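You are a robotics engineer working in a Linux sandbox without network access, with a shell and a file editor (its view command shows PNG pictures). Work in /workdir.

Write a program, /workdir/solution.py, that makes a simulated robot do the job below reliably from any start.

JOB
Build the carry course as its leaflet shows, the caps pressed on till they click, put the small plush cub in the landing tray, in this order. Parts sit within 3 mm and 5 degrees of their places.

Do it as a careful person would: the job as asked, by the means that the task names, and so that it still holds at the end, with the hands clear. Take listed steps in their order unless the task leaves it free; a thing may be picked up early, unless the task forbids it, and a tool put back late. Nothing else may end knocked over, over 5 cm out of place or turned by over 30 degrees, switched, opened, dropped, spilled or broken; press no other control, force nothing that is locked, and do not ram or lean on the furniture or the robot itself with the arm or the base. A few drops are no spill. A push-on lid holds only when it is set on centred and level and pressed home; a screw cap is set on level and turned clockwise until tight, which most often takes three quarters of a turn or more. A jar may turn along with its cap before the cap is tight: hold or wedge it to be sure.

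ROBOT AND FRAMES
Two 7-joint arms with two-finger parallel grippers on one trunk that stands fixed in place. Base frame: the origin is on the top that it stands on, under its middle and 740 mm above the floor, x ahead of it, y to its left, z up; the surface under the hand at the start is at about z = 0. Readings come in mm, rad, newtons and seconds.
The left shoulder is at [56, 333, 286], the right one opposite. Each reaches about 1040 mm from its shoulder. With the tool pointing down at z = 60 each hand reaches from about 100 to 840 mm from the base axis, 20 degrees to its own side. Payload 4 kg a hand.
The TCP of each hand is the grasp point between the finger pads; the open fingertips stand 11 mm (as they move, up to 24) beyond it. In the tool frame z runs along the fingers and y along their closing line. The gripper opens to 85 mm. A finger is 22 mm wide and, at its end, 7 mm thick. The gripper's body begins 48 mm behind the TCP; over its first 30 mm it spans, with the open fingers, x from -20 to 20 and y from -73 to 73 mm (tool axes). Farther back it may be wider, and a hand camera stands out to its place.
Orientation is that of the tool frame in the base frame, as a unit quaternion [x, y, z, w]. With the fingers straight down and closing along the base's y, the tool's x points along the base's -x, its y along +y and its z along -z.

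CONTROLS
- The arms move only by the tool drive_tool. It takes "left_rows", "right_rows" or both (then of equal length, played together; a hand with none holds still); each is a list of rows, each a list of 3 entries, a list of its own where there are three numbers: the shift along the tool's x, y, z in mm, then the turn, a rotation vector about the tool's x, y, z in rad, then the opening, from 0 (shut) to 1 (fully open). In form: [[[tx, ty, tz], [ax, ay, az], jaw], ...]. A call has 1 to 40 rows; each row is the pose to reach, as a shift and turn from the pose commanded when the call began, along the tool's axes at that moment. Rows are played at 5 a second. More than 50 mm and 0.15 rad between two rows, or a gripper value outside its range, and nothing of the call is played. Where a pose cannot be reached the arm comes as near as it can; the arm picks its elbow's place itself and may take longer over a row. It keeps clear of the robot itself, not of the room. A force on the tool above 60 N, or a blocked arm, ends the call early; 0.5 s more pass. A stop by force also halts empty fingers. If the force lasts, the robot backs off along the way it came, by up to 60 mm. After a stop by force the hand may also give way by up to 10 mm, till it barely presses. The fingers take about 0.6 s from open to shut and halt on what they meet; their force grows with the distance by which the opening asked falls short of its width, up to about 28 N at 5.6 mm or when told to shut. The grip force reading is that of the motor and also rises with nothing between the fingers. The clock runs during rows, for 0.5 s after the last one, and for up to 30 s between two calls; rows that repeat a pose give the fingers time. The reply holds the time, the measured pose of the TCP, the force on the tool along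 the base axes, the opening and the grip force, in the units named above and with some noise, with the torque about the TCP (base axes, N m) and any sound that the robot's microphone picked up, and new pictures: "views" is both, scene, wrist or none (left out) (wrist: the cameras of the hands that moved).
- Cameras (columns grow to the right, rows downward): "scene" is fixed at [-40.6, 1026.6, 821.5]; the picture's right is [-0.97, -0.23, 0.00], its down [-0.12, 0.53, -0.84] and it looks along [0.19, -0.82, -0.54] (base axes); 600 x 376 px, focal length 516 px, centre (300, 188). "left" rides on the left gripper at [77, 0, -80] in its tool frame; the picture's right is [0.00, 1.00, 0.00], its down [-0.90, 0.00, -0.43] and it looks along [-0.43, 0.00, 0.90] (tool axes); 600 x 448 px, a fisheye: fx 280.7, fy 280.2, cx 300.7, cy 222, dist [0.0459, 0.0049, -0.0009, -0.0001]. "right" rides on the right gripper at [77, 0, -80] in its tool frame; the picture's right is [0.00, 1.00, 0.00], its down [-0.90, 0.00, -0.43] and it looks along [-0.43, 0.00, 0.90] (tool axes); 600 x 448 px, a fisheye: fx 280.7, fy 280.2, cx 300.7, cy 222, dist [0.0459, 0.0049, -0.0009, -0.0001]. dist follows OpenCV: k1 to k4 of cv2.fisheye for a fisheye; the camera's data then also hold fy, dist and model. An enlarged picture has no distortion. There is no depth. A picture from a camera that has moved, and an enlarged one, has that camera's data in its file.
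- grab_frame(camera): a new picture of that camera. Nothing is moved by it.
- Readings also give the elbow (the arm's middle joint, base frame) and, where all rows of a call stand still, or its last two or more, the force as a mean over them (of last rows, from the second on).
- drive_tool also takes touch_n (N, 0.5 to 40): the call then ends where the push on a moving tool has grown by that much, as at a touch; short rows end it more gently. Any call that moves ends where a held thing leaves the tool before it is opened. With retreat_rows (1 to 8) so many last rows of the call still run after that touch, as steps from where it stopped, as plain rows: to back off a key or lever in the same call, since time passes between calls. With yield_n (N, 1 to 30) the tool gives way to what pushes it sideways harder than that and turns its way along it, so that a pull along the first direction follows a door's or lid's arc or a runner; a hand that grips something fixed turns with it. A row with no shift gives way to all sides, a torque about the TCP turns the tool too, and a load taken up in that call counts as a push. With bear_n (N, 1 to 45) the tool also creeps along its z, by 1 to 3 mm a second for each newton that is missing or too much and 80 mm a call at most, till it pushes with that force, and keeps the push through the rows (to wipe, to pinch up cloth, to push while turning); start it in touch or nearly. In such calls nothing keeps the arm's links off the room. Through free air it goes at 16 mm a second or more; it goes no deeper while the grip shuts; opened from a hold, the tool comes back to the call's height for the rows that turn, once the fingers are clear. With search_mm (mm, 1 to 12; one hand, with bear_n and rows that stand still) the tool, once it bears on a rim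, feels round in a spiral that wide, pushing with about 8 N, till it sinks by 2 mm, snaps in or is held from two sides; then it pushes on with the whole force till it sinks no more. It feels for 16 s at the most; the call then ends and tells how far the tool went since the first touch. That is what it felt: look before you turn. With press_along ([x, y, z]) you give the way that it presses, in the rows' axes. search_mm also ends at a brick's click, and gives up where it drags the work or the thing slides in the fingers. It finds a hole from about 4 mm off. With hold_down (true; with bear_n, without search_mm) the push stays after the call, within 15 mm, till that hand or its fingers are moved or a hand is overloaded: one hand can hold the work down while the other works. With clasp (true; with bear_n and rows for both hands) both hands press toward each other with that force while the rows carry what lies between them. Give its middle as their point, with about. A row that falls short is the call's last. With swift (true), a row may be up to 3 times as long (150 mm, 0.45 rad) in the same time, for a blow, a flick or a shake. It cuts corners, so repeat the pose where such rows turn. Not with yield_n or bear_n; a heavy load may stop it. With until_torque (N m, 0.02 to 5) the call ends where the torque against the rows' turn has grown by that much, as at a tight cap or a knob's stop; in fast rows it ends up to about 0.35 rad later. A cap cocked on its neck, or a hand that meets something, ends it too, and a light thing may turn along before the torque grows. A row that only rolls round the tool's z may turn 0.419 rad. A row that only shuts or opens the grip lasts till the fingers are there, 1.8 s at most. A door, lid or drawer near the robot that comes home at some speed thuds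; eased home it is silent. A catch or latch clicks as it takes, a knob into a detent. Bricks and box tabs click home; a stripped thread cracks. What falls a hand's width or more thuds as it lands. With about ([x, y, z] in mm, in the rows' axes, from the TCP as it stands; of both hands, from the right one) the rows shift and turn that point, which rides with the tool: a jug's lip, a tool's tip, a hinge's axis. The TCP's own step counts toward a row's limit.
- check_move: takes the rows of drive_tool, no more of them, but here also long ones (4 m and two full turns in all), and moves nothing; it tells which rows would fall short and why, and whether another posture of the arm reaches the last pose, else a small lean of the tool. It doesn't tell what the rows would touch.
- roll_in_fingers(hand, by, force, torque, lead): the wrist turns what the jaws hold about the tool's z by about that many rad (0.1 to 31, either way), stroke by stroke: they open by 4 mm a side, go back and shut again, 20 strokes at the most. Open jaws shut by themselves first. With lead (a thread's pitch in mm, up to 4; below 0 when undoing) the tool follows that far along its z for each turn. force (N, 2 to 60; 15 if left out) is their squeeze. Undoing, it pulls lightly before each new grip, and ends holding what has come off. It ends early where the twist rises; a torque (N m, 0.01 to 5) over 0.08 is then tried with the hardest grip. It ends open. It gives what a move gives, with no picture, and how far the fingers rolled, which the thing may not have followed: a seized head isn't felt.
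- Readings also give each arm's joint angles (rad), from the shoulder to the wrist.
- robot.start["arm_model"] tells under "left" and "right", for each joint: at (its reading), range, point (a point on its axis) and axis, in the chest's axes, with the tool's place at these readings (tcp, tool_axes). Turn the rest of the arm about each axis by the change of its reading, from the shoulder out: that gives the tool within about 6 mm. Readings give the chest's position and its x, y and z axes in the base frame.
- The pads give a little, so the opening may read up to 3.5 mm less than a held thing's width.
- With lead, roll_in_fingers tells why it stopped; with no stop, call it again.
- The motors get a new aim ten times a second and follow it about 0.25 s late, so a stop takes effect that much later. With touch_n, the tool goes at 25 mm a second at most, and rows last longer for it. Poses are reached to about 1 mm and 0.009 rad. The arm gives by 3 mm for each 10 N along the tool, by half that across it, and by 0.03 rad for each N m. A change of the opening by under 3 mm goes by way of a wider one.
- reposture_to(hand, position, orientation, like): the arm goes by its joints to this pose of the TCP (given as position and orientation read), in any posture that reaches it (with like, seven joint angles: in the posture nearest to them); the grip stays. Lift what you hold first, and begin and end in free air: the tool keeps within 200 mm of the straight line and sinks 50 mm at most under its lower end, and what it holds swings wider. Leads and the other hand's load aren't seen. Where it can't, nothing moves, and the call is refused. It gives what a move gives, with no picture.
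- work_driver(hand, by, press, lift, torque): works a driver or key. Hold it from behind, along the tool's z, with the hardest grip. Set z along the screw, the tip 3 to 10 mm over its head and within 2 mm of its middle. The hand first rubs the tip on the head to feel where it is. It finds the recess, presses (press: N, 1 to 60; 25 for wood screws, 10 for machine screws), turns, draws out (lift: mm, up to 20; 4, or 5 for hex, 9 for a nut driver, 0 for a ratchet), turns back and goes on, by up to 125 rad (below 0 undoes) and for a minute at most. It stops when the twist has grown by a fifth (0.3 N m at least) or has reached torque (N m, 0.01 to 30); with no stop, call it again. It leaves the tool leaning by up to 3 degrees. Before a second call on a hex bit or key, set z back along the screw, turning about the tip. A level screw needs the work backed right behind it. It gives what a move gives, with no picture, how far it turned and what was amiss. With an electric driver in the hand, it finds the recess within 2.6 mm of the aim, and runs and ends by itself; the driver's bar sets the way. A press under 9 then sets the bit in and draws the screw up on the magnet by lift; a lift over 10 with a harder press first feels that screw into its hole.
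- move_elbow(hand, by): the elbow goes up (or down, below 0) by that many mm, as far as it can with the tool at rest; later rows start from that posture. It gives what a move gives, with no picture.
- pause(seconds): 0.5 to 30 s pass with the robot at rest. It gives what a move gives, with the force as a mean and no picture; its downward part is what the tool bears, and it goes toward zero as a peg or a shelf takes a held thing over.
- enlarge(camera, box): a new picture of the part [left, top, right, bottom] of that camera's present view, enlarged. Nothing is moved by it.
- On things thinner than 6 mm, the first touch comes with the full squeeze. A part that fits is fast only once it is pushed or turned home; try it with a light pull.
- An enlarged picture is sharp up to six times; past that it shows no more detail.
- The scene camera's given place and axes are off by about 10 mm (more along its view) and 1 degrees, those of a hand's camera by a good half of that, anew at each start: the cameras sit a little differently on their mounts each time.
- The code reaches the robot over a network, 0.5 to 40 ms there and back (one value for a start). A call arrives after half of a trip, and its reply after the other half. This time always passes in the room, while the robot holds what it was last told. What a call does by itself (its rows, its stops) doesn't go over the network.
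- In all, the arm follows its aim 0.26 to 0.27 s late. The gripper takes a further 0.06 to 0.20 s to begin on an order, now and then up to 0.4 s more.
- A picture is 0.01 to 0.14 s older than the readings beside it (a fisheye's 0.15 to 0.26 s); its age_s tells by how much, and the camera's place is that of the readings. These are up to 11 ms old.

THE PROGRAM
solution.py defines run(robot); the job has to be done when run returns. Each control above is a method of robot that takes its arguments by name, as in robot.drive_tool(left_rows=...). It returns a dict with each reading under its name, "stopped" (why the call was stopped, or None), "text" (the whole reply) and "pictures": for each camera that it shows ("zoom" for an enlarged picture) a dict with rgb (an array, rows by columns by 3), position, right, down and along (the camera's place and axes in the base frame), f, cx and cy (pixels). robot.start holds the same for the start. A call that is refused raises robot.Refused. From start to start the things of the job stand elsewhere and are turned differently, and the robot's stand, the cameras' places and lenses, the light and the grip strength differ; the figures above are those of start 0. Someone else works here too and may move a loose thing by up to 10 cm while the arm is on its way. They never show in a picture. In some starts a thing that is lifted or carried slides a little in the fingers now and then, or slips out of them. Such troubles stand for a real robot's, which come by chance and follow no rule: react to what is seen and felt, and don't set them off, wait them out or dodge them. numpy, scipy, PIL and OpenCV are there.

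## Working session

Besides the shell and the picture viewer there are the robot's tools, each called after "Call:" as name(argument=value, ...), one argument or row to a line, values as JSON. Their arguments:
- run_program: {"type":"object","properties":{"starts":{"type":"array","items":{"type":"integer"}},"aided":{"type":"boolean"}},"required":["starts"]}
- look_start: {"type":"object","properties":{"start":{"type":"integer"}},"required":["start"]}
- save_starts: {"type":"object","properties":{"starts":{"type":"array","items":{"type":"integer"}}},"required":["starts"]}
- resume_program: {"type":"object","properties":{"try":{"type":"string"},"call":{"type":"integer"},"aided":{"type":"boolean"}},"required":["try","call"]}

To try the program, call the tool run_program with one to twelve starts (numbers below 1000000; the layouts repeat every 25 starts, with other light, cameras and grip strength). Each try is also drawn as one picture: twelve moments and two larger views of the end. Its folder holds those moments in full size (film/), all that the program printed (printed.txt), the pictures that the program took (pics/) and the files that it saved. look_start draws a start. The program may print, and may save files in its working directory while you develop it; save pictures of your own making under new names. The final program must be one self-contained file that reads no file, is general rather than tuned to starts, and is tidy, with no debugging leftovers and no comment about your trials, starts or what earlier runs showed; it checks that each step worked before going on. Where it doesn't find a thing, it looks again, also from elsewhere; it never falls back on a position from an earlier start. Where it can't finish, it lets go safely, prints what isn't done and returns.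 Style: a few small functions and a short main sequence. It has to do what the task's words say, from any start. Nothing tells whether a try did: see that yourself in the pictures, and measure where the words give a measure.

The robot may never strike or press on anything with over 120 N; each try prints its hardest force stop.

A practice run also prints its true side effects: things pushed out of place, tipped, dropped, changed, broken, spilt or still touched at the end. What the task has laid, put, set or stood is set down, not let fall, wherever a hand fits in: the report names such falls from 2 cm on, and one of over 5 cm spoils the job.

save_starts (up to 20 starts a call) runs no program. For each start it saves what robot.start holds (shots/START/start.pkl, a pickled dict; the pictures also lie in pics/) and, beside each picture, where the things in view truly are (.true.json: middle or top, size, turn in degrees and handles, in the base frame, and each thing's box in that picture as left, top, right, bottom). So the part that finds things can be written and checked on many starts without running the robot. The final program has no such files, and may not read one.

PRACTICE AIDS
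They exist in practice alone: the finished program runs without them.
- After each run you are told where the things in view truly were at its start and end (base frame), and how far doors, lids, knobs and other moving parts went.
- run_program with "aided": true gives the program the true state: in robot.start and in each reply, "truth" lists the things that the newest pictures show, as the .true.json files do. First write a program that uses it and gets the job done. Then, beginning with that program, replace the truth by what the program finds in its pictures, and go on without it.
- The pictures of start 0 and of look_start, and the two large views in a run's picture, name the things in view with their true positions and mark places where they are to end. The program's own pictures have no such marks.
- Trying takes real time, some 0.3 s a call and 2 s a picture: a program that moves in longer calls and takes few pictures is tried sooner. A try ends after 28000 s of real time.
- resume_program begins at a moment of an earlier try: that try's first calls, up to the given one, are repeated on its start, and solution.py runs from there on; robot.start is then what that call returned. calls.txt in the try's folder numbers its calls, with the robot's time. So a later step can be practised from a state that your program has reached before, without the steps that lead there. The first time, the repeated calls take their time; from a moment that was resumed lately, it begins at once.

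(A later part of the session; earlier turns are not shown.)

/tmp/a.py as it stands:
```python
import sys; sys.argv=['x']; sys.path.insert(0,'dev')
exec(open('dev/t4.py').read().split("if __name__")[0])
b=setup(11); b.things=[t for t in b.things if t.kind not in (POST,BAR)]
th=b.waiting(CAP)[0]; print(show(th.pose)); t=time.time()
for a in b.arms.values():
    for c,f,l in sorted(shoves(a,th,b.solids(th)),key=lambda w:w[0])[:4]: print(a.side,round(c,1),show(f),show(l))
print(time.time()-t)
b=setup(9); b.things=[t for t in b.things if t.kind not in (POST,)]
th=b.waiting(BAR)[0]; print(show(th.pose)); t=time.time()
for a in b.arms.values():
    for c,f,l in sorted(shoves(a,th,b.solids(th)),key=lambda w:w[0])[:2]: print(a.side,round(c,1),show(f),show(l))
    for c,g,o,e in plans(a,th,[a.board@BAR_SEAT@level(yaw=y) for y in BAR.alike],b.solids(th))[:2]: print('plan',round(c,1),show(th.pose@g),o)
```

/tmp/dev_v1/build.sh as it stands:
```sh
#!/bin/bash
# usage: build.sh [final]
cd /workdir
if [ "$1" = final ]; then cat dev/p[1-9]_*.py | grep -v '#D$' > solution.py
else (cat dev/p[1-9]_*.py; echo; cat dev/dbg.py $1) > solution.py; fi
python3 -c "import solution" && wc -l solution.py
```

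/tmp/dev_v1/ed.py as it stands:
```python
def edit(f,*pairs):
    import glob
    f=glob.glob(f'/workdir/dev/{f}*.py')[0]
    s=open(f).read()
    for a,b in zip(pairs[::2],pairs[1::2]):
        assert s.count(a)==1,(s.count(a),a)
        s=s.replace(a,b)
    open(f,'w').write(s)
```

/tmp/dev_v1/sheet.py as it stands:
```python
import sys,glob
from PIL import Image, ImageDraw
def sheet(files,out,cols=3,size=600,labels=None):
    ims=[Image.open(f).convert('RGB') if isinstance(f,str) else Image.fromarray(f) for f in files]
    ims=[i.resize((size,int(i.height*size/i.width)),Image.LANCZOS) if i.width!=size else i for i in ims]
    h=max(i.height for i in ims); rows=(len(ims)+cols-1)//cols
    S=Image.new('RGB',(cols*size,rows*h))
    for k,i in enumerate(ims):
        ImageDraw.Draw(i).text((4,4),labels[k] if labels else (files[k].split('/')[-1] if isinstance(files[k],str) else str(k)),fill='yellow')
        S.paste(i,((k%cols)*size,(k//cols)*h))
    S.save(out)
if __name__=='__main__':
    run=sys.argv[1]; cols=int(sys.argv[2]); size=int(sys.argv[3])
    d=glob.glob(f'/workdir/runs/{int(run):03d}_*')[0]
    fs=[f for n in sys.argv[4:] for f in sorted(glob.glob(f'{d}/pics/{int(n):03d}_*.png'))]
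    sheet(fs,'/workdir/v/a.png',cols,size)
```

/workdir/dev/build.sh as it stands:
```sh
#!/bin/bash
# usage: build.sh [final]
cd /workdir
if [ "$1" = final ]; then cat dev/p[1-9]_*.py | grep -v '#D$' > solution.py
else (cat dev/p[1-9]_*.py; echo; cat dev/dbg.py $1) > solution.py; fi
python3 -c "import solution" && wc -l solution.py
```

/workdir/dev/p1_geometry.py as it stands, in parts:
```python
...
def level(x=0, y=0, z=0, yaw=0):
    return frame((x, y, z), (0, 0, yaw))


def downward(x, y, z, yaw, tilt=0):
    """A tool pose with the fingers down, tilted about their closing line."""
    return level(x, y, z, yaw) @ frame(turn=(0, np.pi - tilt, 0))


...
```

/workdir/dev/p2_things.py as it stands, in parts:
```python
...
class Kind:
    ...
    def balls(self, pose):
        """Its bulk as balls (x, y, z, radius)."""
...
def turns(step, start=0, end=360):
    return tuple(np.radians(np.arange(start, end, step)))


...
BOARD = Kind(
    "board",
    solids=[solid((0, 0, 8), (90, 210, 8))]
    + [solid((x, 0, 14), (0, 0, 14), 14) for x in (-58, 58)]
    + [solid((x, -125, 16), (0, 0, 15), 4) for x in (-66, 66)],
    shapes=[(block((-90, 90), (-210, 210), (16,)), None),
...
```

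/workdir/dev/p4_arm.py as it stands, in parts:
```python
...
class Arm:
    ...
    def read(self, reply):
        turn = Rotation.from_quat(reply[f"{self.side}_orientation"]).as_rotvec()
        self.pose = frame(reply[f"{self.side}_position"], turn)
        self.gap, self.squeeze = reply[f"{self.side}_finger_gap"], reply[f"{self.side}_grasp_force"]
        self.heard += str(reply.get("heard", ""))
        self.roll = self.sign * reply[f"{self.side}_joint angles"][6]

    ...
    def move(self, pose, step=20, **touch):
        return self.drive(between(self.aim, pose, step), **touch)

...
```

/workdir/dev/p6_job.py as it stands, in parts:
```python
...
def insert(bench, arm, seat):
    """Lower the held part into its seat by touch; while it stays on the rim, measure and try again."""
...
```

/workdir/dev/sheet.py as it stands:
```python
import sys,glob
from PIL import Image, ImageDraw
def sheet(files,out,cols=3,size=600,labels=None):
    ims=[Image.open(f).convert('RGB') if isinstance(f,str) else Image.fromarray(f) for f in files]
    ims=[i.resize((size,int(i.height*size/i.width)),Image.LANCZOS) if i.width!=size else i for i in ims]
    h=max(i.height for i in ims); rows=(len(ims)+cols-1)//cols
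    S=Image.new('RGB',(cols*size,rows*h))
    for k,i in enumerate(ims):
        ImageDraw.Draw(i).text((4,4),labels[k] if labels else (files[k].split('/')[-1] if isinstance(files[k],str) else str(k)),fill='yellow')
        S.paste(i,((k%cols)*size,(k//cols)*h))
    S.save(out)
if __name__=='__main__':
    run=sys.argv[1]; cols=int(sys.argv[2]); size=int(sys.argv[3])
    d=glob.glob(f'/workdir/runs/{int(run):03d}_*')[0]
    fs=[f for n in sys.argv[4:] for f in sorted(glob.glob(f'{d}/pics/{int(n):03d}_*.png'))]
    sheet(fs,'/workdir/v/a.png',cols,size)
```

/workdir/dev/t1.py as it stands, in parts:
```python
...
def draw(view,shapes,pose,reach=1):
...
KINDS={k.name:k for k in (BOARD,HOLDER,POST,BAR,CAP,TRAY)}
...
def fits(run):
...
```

```bash
cd /workdir; cat > /tmp/e.py <<'EOF'
import sys; sys.path.insert(0,'dev')
from ed import edit
edit('p2_','((24, 7), (18, 7), (12, 7), (4, 11), (-5, 16), (-14, 22))','((24, 7), (18, 12), (11, 13), (3, 15), (-5, 18), (-14, 22))')
edit('p5_','''    middle, floor = balls.mean(0)[:2], (balls[:, 2] - balls[:, 3]).min()
    if np.ptp(balls[:, 2]) > 50:       # it would topple
        return
    for yaw, tip, sense in product(turns(15), (3, 9), (0, np.pi)):
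        line = level(*middle, floor, yaw)
''','''    bottom, top = (balls[:, 2] - balls[:, 3]).min(), (balls[:, 2] + balls[:, 3]).max()
    if top - bottom > 70:       # it would topple
        return
    for yaw, share, sense in product(turns(15), (0.3, 0.5, 0.73), (0, np.pi)):
        line = level(*balls.mean(0)[:2], bottom + share * (top - bottom), yaw)
''','downward(behind, 0, tip + 24, sense)','downward(behind, 0, 24, sense)','0.3 * tip','8 * share')
edit('p6_','arm.move(arm.aim @ inv(first) @ last, 4, touch_n=6)','arm.move(arm.aim @ inv(first) @ last, 3, touch_n=25)')
EOF
python3 /tmp/e.py; dev/build.sh; python3 /tmp/a.py; (python3 dev/t4.py 0 1 2 3 4 5 6 7 8 9 > /tmp/t4a.txt &  python3 dev/t4.py 10 11 12 13 14 15 16 17 18 19 > /tmp/t4b.txt; wait); cat /tmp/t4a.txt /tmp/t4b.txt | grep -E "start|crossbar|cap" | cut -c1-150 | awk '/start/{s=$2} !/start/{print s,$0}' | grep -E "none.*none| 1[0-9]\.[0-9] .* 1[0-9]\.[0-9] |none.* 1[0-9]\.[0-9] | [2-9][0-9]\.[0-9] "
```

```text
1183 solution.py
(398.0,220.0,0.0 y-0.0 t0.0)
right -3.0 (371.0,220.0,41.4 y180.0 t0.0) (426.0,220.0,41.4 y180.0 t0.0)
right -2.3 (371.0,220.0,41.4 y-0.0 t0.0) (426.0,220.0,41.4 y-0.0 t0.0)
right 19.6 (425.0,220.0,41.4 y180.0 t0.0) (370.0,220.0,41.4 y180.0 t0.0)
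right 20.3 (425.0,220.0,41.4 y-0.0 t0.0) (370.0,220.0,41.4 y-0.0 t0.0)
left -3.2 (371.0,220.0,41.4 y180.0 t0.0) (426.0,220.0,41.4 y180.0 t0.0)
left -1.2 (371.0,220.0,41.4 y-0.0 t0.0) (426.0,220.0,41.4 y-0.0 t0.0)
left 19.4 (425.0,220.0,41.4 y180.0 t0.0) (370.0,220.0,41.4 y180.0 t0.0)
left 21.4 (425.0,220.0,41.4 y-0.0 t0.0) (370.0,220.0,41.4 y-0.0 t0.0)
0.12065553665161133
(343.0,286.0,0.0 y-96.0 t0.0)
right 6.5 (343.0,194.3,30.0 y-90.0 t0.0) (343.0,249.3,30.0 y-90.0 t0.0)
right 6.7 (343.0,194.3,27.6 y-90.0 t0.0) (343.0,249.3,27.6 y-90.0 t0.0)
left -1.3 (343.0,377.7,30.0 y-90.0 t0.0) (343.0,322.7,30.0 y-90.0 t0.0)
left -1.3 (343.0,377.7,30.0 y90.0 t0.0) (343.0,322.7,30.0 y90.0 t0.0)
2    crossbar r0 7.9 (65.6,160.5,30.8 y-119.0 t12.0) o38 h203 | l0 25.8 (51.0,134.2,30.8 y-119.0 t12.0) o38 h230 0s
3    crossbar r none/0 | l0 10.5 (197.1,371.5,30.9 y-138.0 t36.0) o38 h203 0s
5    cap r0 10.4 (158.9,360.2,30.4 y150.0 t24.0) o37 h202 | l0 11.6 (161.9,365.1,29.9 y-165.0 t36.0) o37 h202 1s
9    crossbar r none/0 | l none/0 0s
9    cap r none/60 | l0 12.8 (-28.9,303.9,33.9 y15.0 t36.0) o37 h227 3s
11    cap r none/0 | l none/0 1s
13    cap r0 22.4 (422.2,203.2,33.8 y-165.0 t12.0) o27 h206 | l0 22.5 (422.2,203.2,33.8 y-165.0 t12.0) o27 h206 1s
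14    cap r0 11.6 (196.5,-31.5,29.8 y150.0 t12.0) o37 h202 | l0 11.5 (196.5,-31.5,29.8 y150.0 t12.0) o37 h202 2s
17    crossbar r none/8 | l0 10.7 (196.3,337.3,30.9 y-140.0 t36.0) o38 h203 0s
19    cap r0 10.8 (100.9,13.8,30.4 y-150.0 t24.0) o37 h202 | l0 11.3 (100.9,13.8,30.4 y-150.0 t24.0) o37 h202 1s
```

Call:
run_program(
  starts=[86,38,27,28,31,32,33,35,37,39,40,41],
)

```text
start 86: the program ran to its end; ended at 544 s after 420 calls; force stops 0; side effects: none; picture: runs/018_start86/film.png
truly, at the start (base frame, mm): hurdle post middle [400.0, 322.0, 69.0], turned -90.0 degrees; hurdle post middle [400.0, 258.0, 69.0], turned -90.0 degrees; striped crossbar middle [325.0, 306.0, 6.0], turned -173.0 degrees; landing tray middle [340.0, -381.0, 17.0], turned 150.0 degrees; post cap middle [398.0, 220.0, 12.0], turned 143.0 degrees; post cap middle [466.0, -28.0, 11.0], turned -55.0 degrees; small plush cub middle [320.0, 122.0, 36.0]; landing tray top [340.0, -381.0, 4.0], turned 150.0 degrees; course leaflet middle [639.0, -47.0, 133.0], turned -84.0 degrees; black lab book middle [630.0, 340.0, 7.0], turned -87.0 degrees
truly, at the end (base frame, mm): hurdle post middle [262.0, 0.0, 81.0], turned -150.0 degrees; hurdle post middle [378.0, 0.0, 81.0], turned -60.0 degrees; striped crossbar middle [320.0, 0.0, 127.0], turned -90.0 degrees; landing tray middle [340.0, -381.0, 17.0], turned 150.0 degrees; post cap middle [415.0, 220.0, 12.0], turned 102.0 degrees; post cap middle [378.0, 0.0, 144.0], turned 95.0 degrees; small plush cub middle [320.0, 122.0, 36.0]; landing tray top [340.0, -381.0, 4.0], turned 150.0 degrees
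the cap is not in the fingers; trying again
the fingers met something on their way to the cap; trying again
the fingers met something on their way to the cap; trying again
Stopped: the cap could not be put in its place. Not done: cap, tray, cub

start 38: the program ran to its end; ended at 489 s after 370 calls; force stops 0; side effects: none; picture: runs/018_start38/film.png
truly, at the start (base frame, mm): hurdle post middle [400.0, 322.0, 69.0], turned -90.0 degrees; hurdle post middle [400.0, 258.0, 69.0], turned -90.0 degrees; striped crossbar middle [335.0, 357.0, 6.0], turned -175.0 degrees; landing tray middle [262.0, -352.0, 17.0], turned 15.0 degrees; post cap middle [206.0, 327.0, 11.0], turned 40.0 degrees; post cap middle [425.0, 204.0, 11.0], turned -123.0 degrees; small plush cub middle [320.0, 122.0, 36.0]; landing tray top [262.0, -352.0, 4.0], turned 15.0 degrees; course leaflet middle [579.0, -30.0, 133.0], turned -92.0 degrees; black lab book middle [630.0, 340.0, 7.0], turned -87.0 degrees
truly, at the end (base frame, mm): hurdle post middle [262.0, 0.0, 81.0], turned -120.0 degrees; hurdle post middle [378.0, 0.0, 81.0], turned -60.0 degrees; striped crossbar middle [319.0, 0.0, 127.0], turned 90.0 degrees; landing tray middle [320.0, -125.0, 33.0], turned -90.0 degrees; post cap middle [262.0, 0.0, 144.0], turned 38.0 degrees; post cap middle [378.0, 0.0, 144.0], turned -152.0 degrees; small plush cub middle [320.0, -120.0, 40.0]; landing tray top [320.0, -125.0, 20.0], turned -90.0 degrees
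the tray is no longer where it was; trying again
The course is built and the cub lies in the tray.

start 27: the program ran to its end; ended at 120 s after 88 calls; force stops 0; side effects: none; picture: runs/018_start27/film.png
truly, at the start (base frame, mm): hurdle post middle [400.0, 322.0, 69.0], turned -90.0 degrees; hurdle post middle [400.0, 258.0, 69.0], turned -90.0 degrees; striped crossbar middle [67.0, 163.0, 6.0], turned 151.0 degrees; landing tray middle [356.0, -364.0, 17.0], turned -113.0 degrees; post cap middle [443.0, 108.0, 11.0], turned 143.0 degrees; post cap middle [243.0, 402.0, 11.0], turned 64.0 degrees; small plush cub middle [320.0, 122.0, 36.0]; landing tray top [356.0, -364.0, 4.0], turned -113.0 degrees; black lab book middle [630.0, 340.0, 7.0], turned -87.0 degrees; course leaflet middle [598.0, -18.0, 133.0], turned -93.0 degrees
truly, at the end (base frame, mm): hurdle post middle [400.0, 322.0, 69.0], turned -90.0 degrees; hurdle post middle [400.0, 257.0, 69.0], turned -92.0 degrees; striped crossbar middle [67.0, 163.0, 6.0], turned 151.0 degrees; landing tray middle [356.0, -364.0, 17.0], turned -113.0 degrees; post cap middle [443.0, 108.0, 11.0], turned 143.0 degrees; post cap middle [243.0, 402.0, 11.0], turned 64.0 degrees; small plush cub middle [320.0, 122.0, 36.0]; landing tray top [356.0, -364.0, 4.0], turned -113.0 degrees
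the post is not in the fingers; trying again
Stopped: the right arm did not get through. Not done: post, post, crossbar, cap, cap, tray, cub

start 28: the program ran to its end; ended at 436 s after 329 calls; force stops 0; side effects: none; picture: runs/018_start28/film.png
truly, at the start (base frame, mm): hurdle post middle [300.0, 322.0, 69.0], turned -90.0 degrees; hurdle post middle [300.0, 258.0, 69.0], turned -90.0 degrees; striped crossbar middle [191.0, 366.0, 6.0], turned 132.0 degrees; landing tray middle [258.0, -345.0, 17.0], turned 22.0 degrees; post cap middle [337.0, 372.0, 11.0], turned 62.0 degrees; post cap middle [44.0, 110.0, 11.0], turned 164.0 degrees; small plush cub middle [220.0, 122.0, 36.0]; landing tray top [258.0, -345.0, 4.0], turned 22.0 degrees; course leaflet middle [542.0, -23.0, 133.0], turned -81.0 degrees; black lab book middle [530.0, 340.0, 7.0], turned -87.0 degrees; carrier plate middle [307.0, 921.0, 17.0], turned -78.0 degrees; round wooden block middle [300.0, 920.0, 7.0], turned 180.0 degrees
truly, at the end (base frame, mm): hurdle post middle [162.0, 0.0, 81.0], turned -120.0 degrees; hurdle post middle [278.0, 0.0, 81.0], turned -60.0 degrees; striped crossbar middle [220.0, -1.0, 127.0], turned 90.0 degrees; landing tray middle [220.0, -125.0, 33.0], turned 90.0 degrees; post cap middle [277.0, 0.0, 144.0], turned 2.0 degrees; post cap middle [162.0, 0.0, 144.0], turned 135.0 degrees; small plush cub middle [221.0, -120.0, 40.0]; landing tray top [220.0, -125.0, 20.0], turned -90.0 degrees; white lab book middle [530.0, -450.0, 7.0], turned -94.0 degrees; black lab book middle [530.0, 340.0, 7.0], turned -87.0 degrees
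The course is built and the cub lies in the tray.

start 31: the program ran to its end; ended at 451 s after 332 calls; force stops 0; side effects: none; picture: runs/018_start31/film.png
truly, at the start (base frame, mm): hurdle post middle [400.0, 322.0, 69.0], turned -90.0 degrees; hurdle post middle [400.0, 258.0, 69.0], turned -90.0 degrees; striped crossbar middle [230.0, 329.0, 6.0], turned -174.0 degrees; landing tray middle [282.0, -354.0, 17.0], turned -170.0 degrees; post cap middle [324.0, 256.0, 11.0], turned 72.0 degrees; post cap middle [361.0, 401.0, 11.0], turned -53.0 degrees; small plush cub middle [320.0, 122.0, 36.0]; landing tray top [282.0, -354.0, 4.0], turned -170.0 degrees; course leaflet middle [578.0, -33.0, 133.0], turned -97.0 degrees; black lab book middle [630.0, 340.0, 7.0], turned -87.0 degrees
truly, at the end (base frame, mm): hurdle post middle [262.0, 0.0, 81.0], turned -60.0 degrees; hurdle post middle [378.0, 0.0, 81.0], turned -60.0 degrees; striped crossbar middle [320.0, 0.0, 127.0], turned 90.0 degrees; landing tray middle [320.0, -125.0, 33.0], turned 90.0 degrees; post cap middle [378.0, 0.0, 144.0], turned -19.0 degrees; post cap middle [262.0, 0.0, 144.0], turned -144.0 degrees; small plush cub middle [321.0, -122.0, 40.0]; landing tray top [320.0, -125.0, 20.0], turned -90.0 degrees
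The course is built and the cub lies in the tray.

start 32: the program ran to its end; ended at 808 s after 626 calls; force stops 0; side effects: landing tray is still touched; picture: runs/018_start32/film.png
truly, at the start (base frame, mm): hurdle post middle [400.0, 322.0, 69.0], turned -90.0 degrees; hurdle post middle [400.0, 258.0, 69.0], turned -90.0 degrees; striped crossbar middle [312.0, 361.0, 6.0], turned -10.0 degrees; landing tray middle [317.0, -364.0, 17.0], turned 70.0 degrees; post cap middle [450.0, 242.0, 11.0], turned -94.0 degrees; post cap middle [443.0, 97.0, 11.0], turned -65.0 degrees; small plush cub middle [320.0, 122.0, 36.0]; landing tray top [317.0, -364.0, 4.0], turned 70.0 degrees; black lab book middle [630.0, 340.0, 7.0], turned -87.0 degrees; course leaflet middle [638.0, -68.0, 133.0], turned -92.0 degrees
truly, at the end (base frame, mm): hurdle post middle [203.0, -96.0, 19.0], turned -115.0 degrees; hurdle post middle [533.0, -50.0, 8.0], turned 178.0 degrees; striped crossbar middle [312.0, 361.0, 6.0], turned -10.0 degrees; landing tray middle [114.0, 30.0, 42.0], turned -39.0 degrees; post cap middle [450.0, 242.0, 11.0], turned -94.0 degrees; post cap middle [443.0, 97.0, 11.0], turned -65.0 degrees; small plush cub middle [320.0, 122.0, 36.0]; landing tray top [110.0, 28.0, 29.0], turned -39.0 degrees
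the left arm did not get through; trying again
the post does not go into its place; trying again
the post does not go into its place; trying again
the post does not go into its place; trying again
the post does not go into its place; trying again
the post is not in the fingers; trying again
the right hand met something on its way; trying again
no hand can get at the post; trying again
Stopped: the post could not be put in its place. Not done: post, post, crossbar, cap, cap, tray, cub

start 33: the program ran to its end; ended at 520 s after 397 calls; force stops 0; side effects: none; picture: runs/018_start33/film.png
truly, at the start (base frame, mm): hurdle post middle [400.0, 322.0, 69.0], turned -90.0 degrees; hurdle post middle [400.0, 258.0, 69.0], turned -90.0 degrees; striped crossbar middle [216.0, 320.0, 6.0], turned -162.0 degrees; landing tray middle [353.0, -361.0, 17.0], turned 62.0 degrees; post cap middle [343.0, 258.0, 11.0], turned 18.0 degrees; post cap middle [300.0, 307.0, 11.0], turned -125.0 degrees; small plush cub middle [320.0, 122.0, 36.0]; landing tray top [353.0, -361.0, 4.0], turned 62.0 degrees; course leaflet middle [599.0, -30.0, 133.0], turned -89.0 degrees; black lab book middle [630.0, 340.0, 7.0], turned -87.0 degrees
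truly, at the end (base frame, mm): hurdle post middle [262.0, 0.0, 81.0], turned -150.0 degrees; hurdle post middle [378.0, 0.0, 81.0], turned -60.0 degrees; striped crossbar middle [320.0, 0.0, 127.0], turned 90.0 degrees; landing tray middle [319.0, -125.0, 33.0], turned 90.0 degrees; post cap middle [378.0, 0.0, 144.0], turned 18.0 degrees; post cap middle [262.0, 0.0, 144.0], turned -125.0 degrees; small plush cub middle [320.0, -120.0, 40.0]; landing tray top [319.0, -125.0, 20.0], turned -90.0 degrees
the cap is no longer where it was; trying again
the tray is no longer where it was; trying again
The course is built and the cub lies in the tray.

start 35: the program ran to its end; ended at 424 s after 318 calls; force stops 0; side effects: none; picture: runs/018_start35/film.png
truly, at the start (base frame, mm): hurdle post middle [400.0, 322.0, 69.0], turned -90.0 degrees; hurdle post middle [400.0, 258.0, 69.0], turned -90.0 degrees; striped crossbar middle [135.0, 209.0, 6.0], turned -167.0 degrees; landing tray middle [358.0, -404.0, 17.0], turned -98.0 degrees; post cap middle [177.0, -11.0, 11.0], turned -143.0 degrees; post cap middle [483.0, 97.0, 11.0], turned -32.0 degrees; small plush cub middle [320.0, 122.0, 36.0]; landing tray top [358.0, -404.0, 4.0], turned -98.0 degrees; course leaflet middle [639.0, -51.0, 133.0], turned -98.0 degrees; black lab book middle [630.0, 340.0, 7.0], turned -87.0 degrees
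truly, at the end (base frame, mm): hurdle post middle [262.0, 0.0, 81.0], turned -60.0 degrees; hurdle post middle [378.0, 0.0, 81.0], turned -60.0 degrees; striped crossbar middle [320.0, 0.0, 127.0], turned -90.0 degrees; landing tray middle [320.0, -125.0, 33.0], turned -90.0 degrees; post cap middle [263.0, 0.0, 144.0], turned -24.0 degrees; post cap middle [378.0, 0.0, 144.0], turned 58.0 degrees; small plush cub middle [320.0, -120.0, 40.0]; landing tray top [320.0, -125.0, 20.0], turned -90.0 degrees
The course is built and the cub lies in the tray.

start 37: the program ran to its end; ended at 449 s after 339 calls; force stops 0; side effects: none; picture: runs/018_start37/film.png
truly, at the start (base frame, mm): hurdle post middle [400.0, 322.0, 69.0], turned -90.0 degrees; hurdle post middle [400.0, 258.0, 69.0], turned -90.0 degrees; striped crossbar middle [210.0, 343.0, 6.0], turned 27.0 degrees; landing tray middle [351.0, -377.0, 17.0], turned 162.0 degrees; post cap middle [104.0, 143.0, 11.0], turned -42.0 degrees; post cap middle [440.0, 154.0, 11.0], turned -42.0 degrees; small plush cub middle [320.0, 122.0, 36.0]; landing tray top [351.0, -377.0, 4.0], turned 162.0 degrees; course leaflet middle [645.0, -45.0, 133.0], turned -92.0 degrees; black lab book middle [630.0, 340.0, 7.0], turned -87.0 degrees
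truly, at the end (base frame, mm): hurdle post middle [262.0, -1.0, 81.0], turned -60.0 degrees; hurdle post middle [378.0, 0.0, 81.0], turned -60.0 degrees; striped crossbar middle [320.0, 0.0, 127.0], turned -90.0 degrees; landing tray middle [320.0, -125.0, 33.0], turned 90.0 degrees; post cap middle [261.0, 0.0, 144.0], turned 139.0 degrees; post cap middle [378.0, 0.0, 144.0], turned -42.0 degrees; small plush cub middle [320.0, -124.0, 40.0]; landing tray top [320.0, -125.0, 20.0], turned -90.0 degrees
The course is built and the cub lies in the tray.

start 39: the program ran to its end; ended at 440 s after 321 calls; force stops 0; side effects: none; picture: runs/018_start39/film.png
truly, at the start (base frame, mm): hurdle post middle [400.0, 322.0, 69.0], turned -90.0 degrees; hurdle post middle [400.0, 258.0, 69.0], turned -90.0 degrees; striped crossbar middle [228.0, 282.0, 6.0], turned -102.0 degrees; landing tray middle [263.0, -372.0, 17.0], turned -163.0 degrees; post cap middle [282.0, 428.0, 11.0], turned -136.0 degrees; post cap middle [199.0, -33.0, 11.0], turned -9.0 degrees; small plush cub middle [320.0, 122.0, 36.0]; landing tray top [263.0, -372.0, 4.0], turned -163.0 degrees; course leaflet middle [619.0, -44.0, 133.0], turned -82.0 degrees; black lab book middle [630.0, 340.0, 7.0], turned -87.0 degrees
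truly, at the end (base frame, mm): hurdle post middle [262.0, 0.0, 81.0], turned -152.0 degrees; hurdle post middle [378.0, 0.0, 81.0], turned -53.0 degrees; striped crossbar middle [320.0, 1.0, 127.0], turned -90.0 degrees; landing tray middle [320.0, -126.0, 33.0], turned 90.0 degrees; post cap middle [378.0, 0.0, 144.0], turned -166.0 degrees; post cap middle [262.0, 0.0, 144.0], turned 21.0 degrees; small plush cub middle [318.0, -124.0, 40.0]; landing tray top [320.0, -126.0, 20.0], turned -90.0 degrees
The course is built and the cub lies in the tray.

start 40: the program ran to its end; ended at 798 s after 636 calls; force stops 0; side effects: none; picture: runs/018_start40/film.png
truly, at the start (base frame, mm): hurdle post middle [400.0, 322.0, 69.0], turned -90.0 degrees; hurdle post middle [400.0, 258.0, 69.0], turned -90.0 degrees; striped crossbar middle [232.0, 345.0, 6.0], turned -89.0 degrees; landing tray middle [225.0, -381.0, 17.0], turned -91.0 degrees; post cap middle [171.0, 158.0, 11.0], turned -156.0 degrees; post cap middle [194.0, 56.0, 11.0], turned -30.0 degrees; small plush cub middle [320.0, 122.0, 36.0]; landing tray top [225.0, -381.0, 4.0], turned -91.0 degrees; black lab book middle [630.0, 340.0, 7.0], turned -87.0 degrees; course leaflet middle [634.0, -50.0, 133.0], turned -109.0 degrees
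truly, at the end (base frame, mm): hurdle post middle [123.0, 39.0, 8.0], turned -123.0 degrees; hurdle post middle [383.0, 51.0, 24.0], turned -117.0 degrees; striped crossbar middle [232.0, 345.0, 6.0], turned -89.0 degrees; landing tray middle [225.0, -381.0, 17.0], turned -91.0 degrees; post cap middle [171.0, 158.0, 11.0], turned -156.0 degrees; post cap middle [194.0, 56.0, 11.0], turned -30.0 degrees; small plush cub middle [322.0, 123.0, 36.0]; landing tray top [225.0, -381.0, 4.0], turned -91.0 degrees
the post does not sit in its place; trying again
the post does not go into its place; trying again
the post is no longer where it was; trying again
the post is no longer where it was; trying again
the post is no longer where it was; trying again
the post is no longer where it was; trying again
the post is no longer where it was; trying again
the post is no longer where it was; trying again
Stopped: the post could not be put in its place. Not done: post, post, crossbar, cap, cap, tray, cub

start 41: the program ran to its end; ended at 469 s after 342 calls; force stops 0; side effects: none; picture: runs/018_start41/film.png
truly, at the start (base frame, mm): hurdle post middle [400.0, 322.0, 69.0], turned -90.0 degrees; hurdle post middle [400.0, 258.0, 69.0], turned -90.0 degrees; striped crossbar middle [71.0, 182.0, 6.0], turned 109.0 degrees; landing tray middle [239.0, -394.0, 17.0], turned 81.0 degrees; post cap middle [194.0, -38.0, 11.0], turned -23.0 degrees; post cap middle [231.0, 341.0, 11.0], turned 39.0 degrees; small plush cub middle [320.0, 122.0, 36.0]; landing tray top [239.0, -394.0, 4.0], turned 81.0 degrees; course leaflet middle [570.0, -58.0, 133.0], turned -103.0 degrees; black lab book middle [630.0, 340.0, 7.0], turned -87.0 degrees
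truly, at the end (base frame, mm): hurdle post middle [262.0, -1.0, 81.0], turned -120.0 degrees; hurdle post middle [378.0, 0.0, 81.0], turned -60.0 degrees; striped crossbar middle [320.0, 0.0, 127.0], turned 90.0 degrees; landing tray middle [320.0, -125.0, 33.0], turned 90.0 degrees; post cap middle [262.0, -1.0, 144.0], turned 8.0 degrees; post cap middle [378.0, 0.0, 144.0], turned 40.0 degrees; small plush cub middle [320.0, -121.0, 40.0]; landing tray top [320.0, -125.0, 20.0], turned -90.0 degrees
The course is built and the cub lies in the tray.
```

```bash
cd /workdir; echo == 27; tail -n 16 runs/018_start27/log.txt | cut -c1-200; echo == 40; sed -n '12,62p' runs/018_start40/log.txt | grep -v sight | cut -c1-170
```

```text
== 27
[64 87s] sight cap (442.6,108.5,0.0 y-0.0 t0.0)
[64 87s] sight cap (242.9,403.4,0.0 y-0.0 t0.0)
[64 87s] sight cub (321.0,126.0,16.0 y96.0 t0.0)
[66 91s]   first post (400.1,258.6,4.0 y90.1 t0.0) (397.9,260.4,5.1 y90.1 t2.0) 0.77
[70 95s] located post (399.6,257.9,3.9 y90.1 t0.1) 0.8 (399.7,257.7,4.0 y90.1 t0.0) 0.79
[70 95s] offers [('right', 60, 2.0), ('left', 60, 0.6)]
[71 95s] chosen left 0.56 (399.7,257.7,100.0 y90.1 t0.0) (377.5,-0.4,112.0 y120.0 t0.0) 38
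[75 102s]    drive left {'touch_n': 8} [400.6, 257.7, 184.3] F [-0.6, 0.0, 0.0] gap 38.2  
[77 103s] measure post (399.7,257.7,4.0 y90.1 t0.0) -> (399.4,257.3,4.0 y90.1 t0.0) 0.86
[78 104s]    drive left {'touch_n': 6} [398.9, 257.7, 168.1] F [-0.3, -0.6, 0.3] gap 38.3  
[79 108s]    drive left {'touch_n': 4} [401.4, 257.4, 102.3] F [0.4, -0.9, -0.4] gap 38.1  
[81 110s] measure post (399.4,257.3,4.0 y90.1 t0.0) -> (399.6,257.2,4.0 y90.1 t0.0) 0.84
[82 111s] gripped (401.3,257.4,102.5 y90.0 t0.2) 15.9 36.1 -1.65
[83 113s] !!!! the post is not in the fingers; trying again
[84 114s]    drive right {} [290.2, -480.3, 350.1] F [-0.4, 0.5, 0.4] gap 85.2 row 1 (left hand): the held thing left the tool; the commanded pose i 
[84 114s] !!!! Stopped: the right arm did not get through. Not done: post, post, crossbar, cap, cap, tray, cub
== 40
[56 83s] calibrated left (321.1,-1.4,0.0 y0.9 t0.0) 0.58 [-3.26, 2.96, 10.76, -0.29, -6.62, -9.93, -5.44] [1.29, 1.36, 1.36]
[66 95s]   first post (398.2,259.0,4.0 y91.0 t0.0) (395.7,260.2,5.0 y91.0 t2.1) 0.79
[70 100s] located post (397.6,257.6,6.8 y91.0 t0.7) 0.74 (397.7,257.1,4.0 y91.0 t0.0) 0.68
[70 100s] offers [('right', 60, 2.0), ('left', 60, 0.6)]
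[71 100s] chosen left 0.57 (397.7,257.1,100.0 y91.0 t0.0) (379.1,-0.5,112.0 y120.9 t0.0) 38
[75 107s]    drive left {'touch_n': 8} [396.8, 258.4, 185.0] F [-0.1, 0.6, -0.3] gap 38.4  
[77 108s] measure post (397.7,257.1,4.0 y91.0 t0.0) -> (397.4,257.3,4.0 y91.0 t0.0) 0.74
[78 110s]    drive left {'touch_n': 6} [397.0, 258.0, 169.3] F [1.6, -0.7, 0.1] gap 38.4  
[80 115s]    drive left {'touch_n': 4} [397.6, 257.0, 99.7] F [-0.4, -0.1, -0.7] gap 38.4  
[82 116s] measure post (397.4,257.3,4.0 y91.0 t0.0) -> (396.7,256.7,4.0 y91.0 t0.0) 0.64
[83 118s] gripped (397.9,257.0,99.8 y91.1 t0.4) 16.0 35.6 -1.18
[87 123s]    drive left {'touch_n': 8} [379.2, -0.1, 161.6] F [-0.4, 0.4, -0.3] gap 16.0  
[89 124s] measure post (379.0,-0.8,65.8 y120.8 t0.3) -> (363.8,13.8,54.9 y121.9 t17.1) 0.47
[90 126s]    drive left {'touch_n': 6} [372.6, 11.1, 150.4] F [-0.2, 0.1, 0.3] gap 16.0  
[91 128s] entry (373.3,9.9,123.9 y120.8 t17.3) (373.7,9.4,150.9 y120.9 t17.4)
[92 131s]    drive left {'touch_n': 6} [375.3, 7.6, 119.9] F [3.5, -1.8, 1.6] gap 16.0  
[96 135s] measure post (379.1,-0.5,16.0 y120.9 t0.0) -> (380.8,-2.1,13.3 y120.9 t1.4) 0.6
[96 135s] seated (380.8,-2.1,13.3 y120.9 t1.4)
[96 135s] !!!! the post does not sit in its place; trying again
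[99 139s]    drive left {'touch_n': 15} [347.1, 39.8, 248.3] F [2.0, -0.5, 0.4] gap 50.0  
[107 149s]   first post (379.1,-0.5,16.0 y120.9 t0.0) (377.0,-3.9,20.6 y120.9 t1.1) 0.11
[109 150s]   first post (398.2,259.0,4.0 y91.0 t0.0) (395.3,260.0,7.6 y91.2 t6.0) 0.12
[111 152s]   first post (397.1,323.0,4.0 y91.0 t0.0) (393.9,327.5,3.9 y91.0 t3.7) 0.75
[115 156s] located post (397.3,319.6,10.7 y91.0 t0.7) 0.7 (397.6,319.0,4.0 y91.0 t0.0) 0.59
[115 156s] offers [('right', 60, 2.5), ('left', 60, 0.6)]
[116 156s] chosen left 0.58 (397.6,319.0,100.0 y-179.0 t0.0) (379.1,-0.5,112.0 y120.9 t0.0) 38
[120 162s]    drive left {'touch_n': 8} [397.5, 319.1, 183.5] F [-0.4, 0.5, -0.1] gap 38.5  
[122 163s] measure post (397.6,319.0,4.0 y91.0 t0.0) -> (400.0,319.9,4.0 y91.0 t0.0) 0.77
[123 165s]    drive left {'touch_n': 6} [399.4, 319.9, 169.6] F [0.0, 0.3, 0.2] gap 38.5  
[124 169s]    drive left {'touch_n': 4} [400.4, 320.6, 99.6] F [0.4, -0.1, 0.4] gap 38.5  
[126 170s] measure post (400.0,319.9,4.0 y91.0 t0.0) -> (400.6,319.1,4.0 y91.0 t0.0) 0.62
[127 171s] gripped (400.7,320.7,100.1 y-179.0 t0.1) 16.0 35.9 -1.58
[131 177s]    drive left {'touch_n': 8} [380.0, -1.8, 162.7] F [0.1, 0.3, -0.5] gap 16.0  
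[133 178s] measure post (379.9,-1.9,66.6 y31.0 t0.1) -> (366.6,10.3,49.4 y31.2 t15.7) 0.49
[134 180s]    drive left {'touch_n': 6} [372.7, 10.7, 156.9] F [0.5, -0.8, -0.6] gap 16.0  
[134 180s] entry (372.2,11.2,129.9 y120.7 t15.8) (372.7,10.7,156.9 y121.0 t16.0)
[135 183s]    drive left {'touch_n': 6} [372.5, 11.2, 134.2] F [-0.3, -0.1, 0.7] gap 16.0 row 12 (left hand): the force on the tool changed by as much as was a 
[136 185s]    drive left {'touch_n': 12} [372.4, 11.1, 134.2] F [-0.5, 0.9, 1.3] gap 16.0 row 5 (left hand): the force on the tool changed by as much as was as 
[139 187s] measure post (380.0,0.6,48.4 y30.6 t0.3) -> (385.1,-6.0,49.7 y30.5 t4.1) 0.57
[140 189s]    drive left {'touch_n': 6} [372.3, 11.0, 157.2] F [1.0, 0.1, -0.2] gap 16.0  
[140 189s] entry (372.5,11.2,129.6 y120.6 t11.5) (372.3,11.0,157.2 y120.3 t11.6)
[141 192s]    drive left {'touch_n': 6} [372.9, 11.2, 135.0] F [0.5, 0.3, 0.2] gap 16.0 row 12 (left hand): the force on the tool changed by as much as was a 
```

```bash
cd /workdir; echo == 32; sed -n '12,60p' runs/018_start32/log.txt | grep -v sight | cut -c1-200
```

```text
== 32
[58 82s] calibrated left (320.8,0.7,0.0 y-0.1 t0.0) 0.9 [-5.32, 2.72, -2.19, 7.52, 0.12, 1.53, -3.7] [1.35, 1.41, 1.46]
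[68 94s]   first post (402.5,259.5,4.0 y90.1 t0.0) (399.6,261.3,4.8 y90.1 t1.9) 0.79
[72 99s] located post (401.7,258.5,4.3 y90.1 t0.1) 0.76 (401.5,258.6,4.0 y90.1 t0.0) 0.77
[72 99s] offers [('right', 60, 2.0), ('left', 60, 0.6)]
[73 99s] chosen left 0.56 (401.5,258.6,100.0 y90.1 t0.0) (378.8,0.6,112.0 y119.9 t0.0) 38
[77 106s]    drive left {'touch_n': 8} [403.6, 257.8, 184.2] F [0.4, 1.1, 0.2] gap 37.5  
[79 107s] measure post (401.5,258.6,4.0 y90.1 t0.0) -> (400.9,258.4,4.0 y90.1 t0.0) 0.83
[80 109s]    drive left {'touch_n': 6} [401.3, 257.8, 169.8] F [-0.3, -0.7, 0.0] gap 37.5  
[81 113s]    drive left {'touch_n': 4} [402.0, 258.3, 100.2] F [0.2, 0.2, 0.0] gap 37.5  
[83 114s] measure post (400.9,258.4,4.0 y90.1 t0.0) -> (400.9,258.1,4.0 y90.1 t0.0) 0.75
[84 115s] gripped (401.8,258.3,100.4 y89.8 t0.3) 15.9 28.5 -0.94
[88 121s]    drive left {'touch_n': 8} [378.0, 2.9, 158.7] F [-0.5, 0.3, -0.9] gap 8.2  
[90 122s] measure post (378.0,2.7,62.3 y120.1 t0.1) -> (370.8,18.7,48.8 y119.9 t11.9) 0.77
[91 124s]    drive left {'touch_n': 6} [377.9, 3.6, 157.9] F [-0.4, 1.0, -0.1] gap 8.2 row 3 (left hand): the force on the tool changed by as much as was as 
[91 124s] entry (375.7,5.4,126.8 y119.6 t11.8) (377.9,3.6,157.9 y119.7 t7.3)
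[92 126s]    drive left {'touch_n': 6} [379.6, 1.1, 152.1] F [0.6, 0.7, -0.7] gap 8.2 row 8 (left hand): the force on the tool changed by as much as was as 
[95 128s] measure post (376.9,2.7,48.2 y119.7 t0.5) -> (367.1,19.9,50.5 y119.5 t11.7) 0.73
[96 131s]    drive left {'touch_n': 6} [373.6, 5.4, 155.2] F [-0.8, -0.1, -0.5] gap 8.2 row 2 (left hand): the force on the tool changed by as much as was as 
[96 131s] entry (375.0,7.0,125.1 y119.6 t23.1) (373.6,5.4,155.2 y119.5 t20.4)
[97 133s]    drive left {'touch_n': 6} [373.4, 5.4, 149.9] F [0.2, 0.5, -0.1] gap 8.2 row 8 (left hand): the force on the tool changed by as much as was as 
[100 135s] measure post (380.3,1.4,48.0 y119.7 t0.3) -> (371.7,18.3,34.4 y119.5 t10.6) 0.69
[101 137s]    drive left {'touch_n': 6} [373.2, 13.2, 165.6] F [-1.0, 1.6, 0.5] gap 8.2  
[102 138s] entry (373.2,11.2,138.3 y119.6 t34.0) (373.1,11.0,165.0 y119.4 t33.8)
[103 140s]    drive left {'touch_n': 6} [375.5, 10.0, 152.9] F [-0.1, -0.3, -0.3] gap 8.2 row 10 (left hand): the force on the tool changed by as much as was a 
[104 142s]    drive left {'touch_n': 12} [375.8, 9.2, 146.9] F [-0.5, 0.0, 0.6] gap 8.2 row 8 (left hand): the force on the tool changed by as much as was as 
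[107 144s] measure post (379.0,-0.8,48.7 y119.6 t0.3) -> (378.3,0.7,51.0 y119.6 t0.4) 0.67
[108 146s]    drive left {'touch_n': 6} [375.1, 9.4, 162.5] F [-0.5, 0.7, -0.7] gap 8.2  
[108 146s] entry (375.0,9.8,135.5 y119.6 t33.9) (375.1,9.4,162.5 y119.4 t34.2)
[109 149s]    drive left {'touch_n': 6} [376.1, 9.4, 145.9] F [0.3, -0.3, -0.6] gap 8.2 row 11 (left hand): the force on the tool changed by as much as was a 
[110 151s]    drive left {'touch_n': 12} [377.5, 7.5, 144.1] F [0.1, -0.7, 0.4] gap 8.2 row 6 (left hand): the force on the tool changed by as much as was as 
[113 153s] measure post (379.6,-0.4,48.4 y119.7 t0.2) -> (356.7,40.3,39.9 y119.2 t23.4) 0.74
[114 156s]    drive left {'touch_n': 6} [370.6, 15.3, 172.4] F [0.4, 0.5, -1.9] gap 8.2  
[115 156s] entry (370.0,16.9,147.3 y119.6 t57.5) (370.2,16.3,172.3 y119.6 t50.8)
[116 158s]    drive left {'touch_n': 6} [370.7, 16.6, 170.2] F [0.5, 0.5, 0.7] gap 8.2 row 5 (left hand): the force on the tool changed by as much as was as 
[119 160s] measure post (371.8,14.5,37.7 y119.7 t6.7) -> (370.8,11.9,37.8 y119.8 t6.1) 0.9
[120 162s]    drive left {'touch_n': 6} [370.2, 16.1, 170.0] F [-0.5, 0.2, 0.4] gap 8.2 row 2 (left hand): the force on the tool changed by as much as was as 
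[120 162s] entry (368.5,16.3,147.3 y119.6 t56.7) (370.2,16.1,170.0 y119.6 t50.6)
[121 164s]    drive left {'touch_n': 6} [371.1, 15.9, 170.0] F [-0.3, 0.0, 0.5] gap 8.2 row 4 (left hand): the force on the tool changed by as much as was as 
[124 166s] measure post (372.8,12.8,39.5 y119.7 t5.9) -> (371.8,13.2,40.2 y119.8 t6.3) 0.85
[125 168s]    drive left {'touch_n': 6} [371.5, 12.9, 169.6] F [-0.6, -1.1, -0.1] gap 8.2 row 2 (left hand): the force on the tool changed by as much as was as 
[125 168s] entry (368.5,14.4,146.7 y119.6 t57.0) (371.5,12.9,169.6 y119.5 t50.9)
[126 169s]    drive left {'touch_n': 6} [370.7, 13.7, 169.7] F [0.8, -0.1, 1.2] gap 8.2 row 4 (left hand): the force on the tool changed by as much as was as 
[129 171s] measure post (371.4,10.4,37.9 y119.7 t6.2) -> (370.2,12.9,38.5 y119.7 t7.6) 0.8
[130 173s]    drive left {'touch_n': 6} [372.7, 13.7, 169.4] F [-1.2, -0.2, 3.5] gap 8.2  
```

```bash
cd /workdir; sed -n '82,86p' runs/018_start27/calls.txt | cut -c1-300; cat > /tmp/a.py <<'EOF'
exec(open('dev/t1.py').read())
ims=[];lab=[]
for r,calls in (('018_start40',(83,89)),('018_start32',(83,90,95,100))):
  for e in fits(r):
    if e['call'] in calls or (r[-2:]=='40' and e['call']==82):
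        v=e['views']()[-1]; ims.append(draw(v,KINDS[e['kind']].shapes,e['out'][0])); lab.append(f"{r} {e['call']} {e['out'][1]:.2f}")
sheet(ims,'v/a.png',3,520,lab)
e=[e for e in fits('018_start40') if e['kind']=='board'][-1]
ims=[draw(v,BOARD.shapes,e['out'][0]) for v in e['views']()]
sheet(ims,'v/b.png',2,600)
EOF
python3 /tmp/a.py; grep -h calibrated runs/01[458]*/log.txt | awk '{print $4,$10}' | tr '\n' ' '
```

```text
82 110.8 s drive_tool
83 113.1 s drive_tool
84 114.1 s drive_tool
85 114.1 s check_move
86 115.7 s drive_tool
right 0.25, left -1.71, right 0.56, left -0.87, right -1.67, left 1.99, right 0.68, left -2.29, right -0.36, left 0.67, right 1.12, left 2.46, right 5.13, left -2.14, right -4.47, left -3.52, right 3.33, left 1.6, right 0.49, left 1.62, right -2.28, left -4.65, right 2.73, left 2.72, right -8.31, left -1.5, right 1.53, left -3.28, right -2.22, left -5.01, right -0.33, left 3.0, right 0.99, left -0.53, right 2.71, left 2.96, right 1.62, left 3.29, right 1.41, left -2.77, 
```

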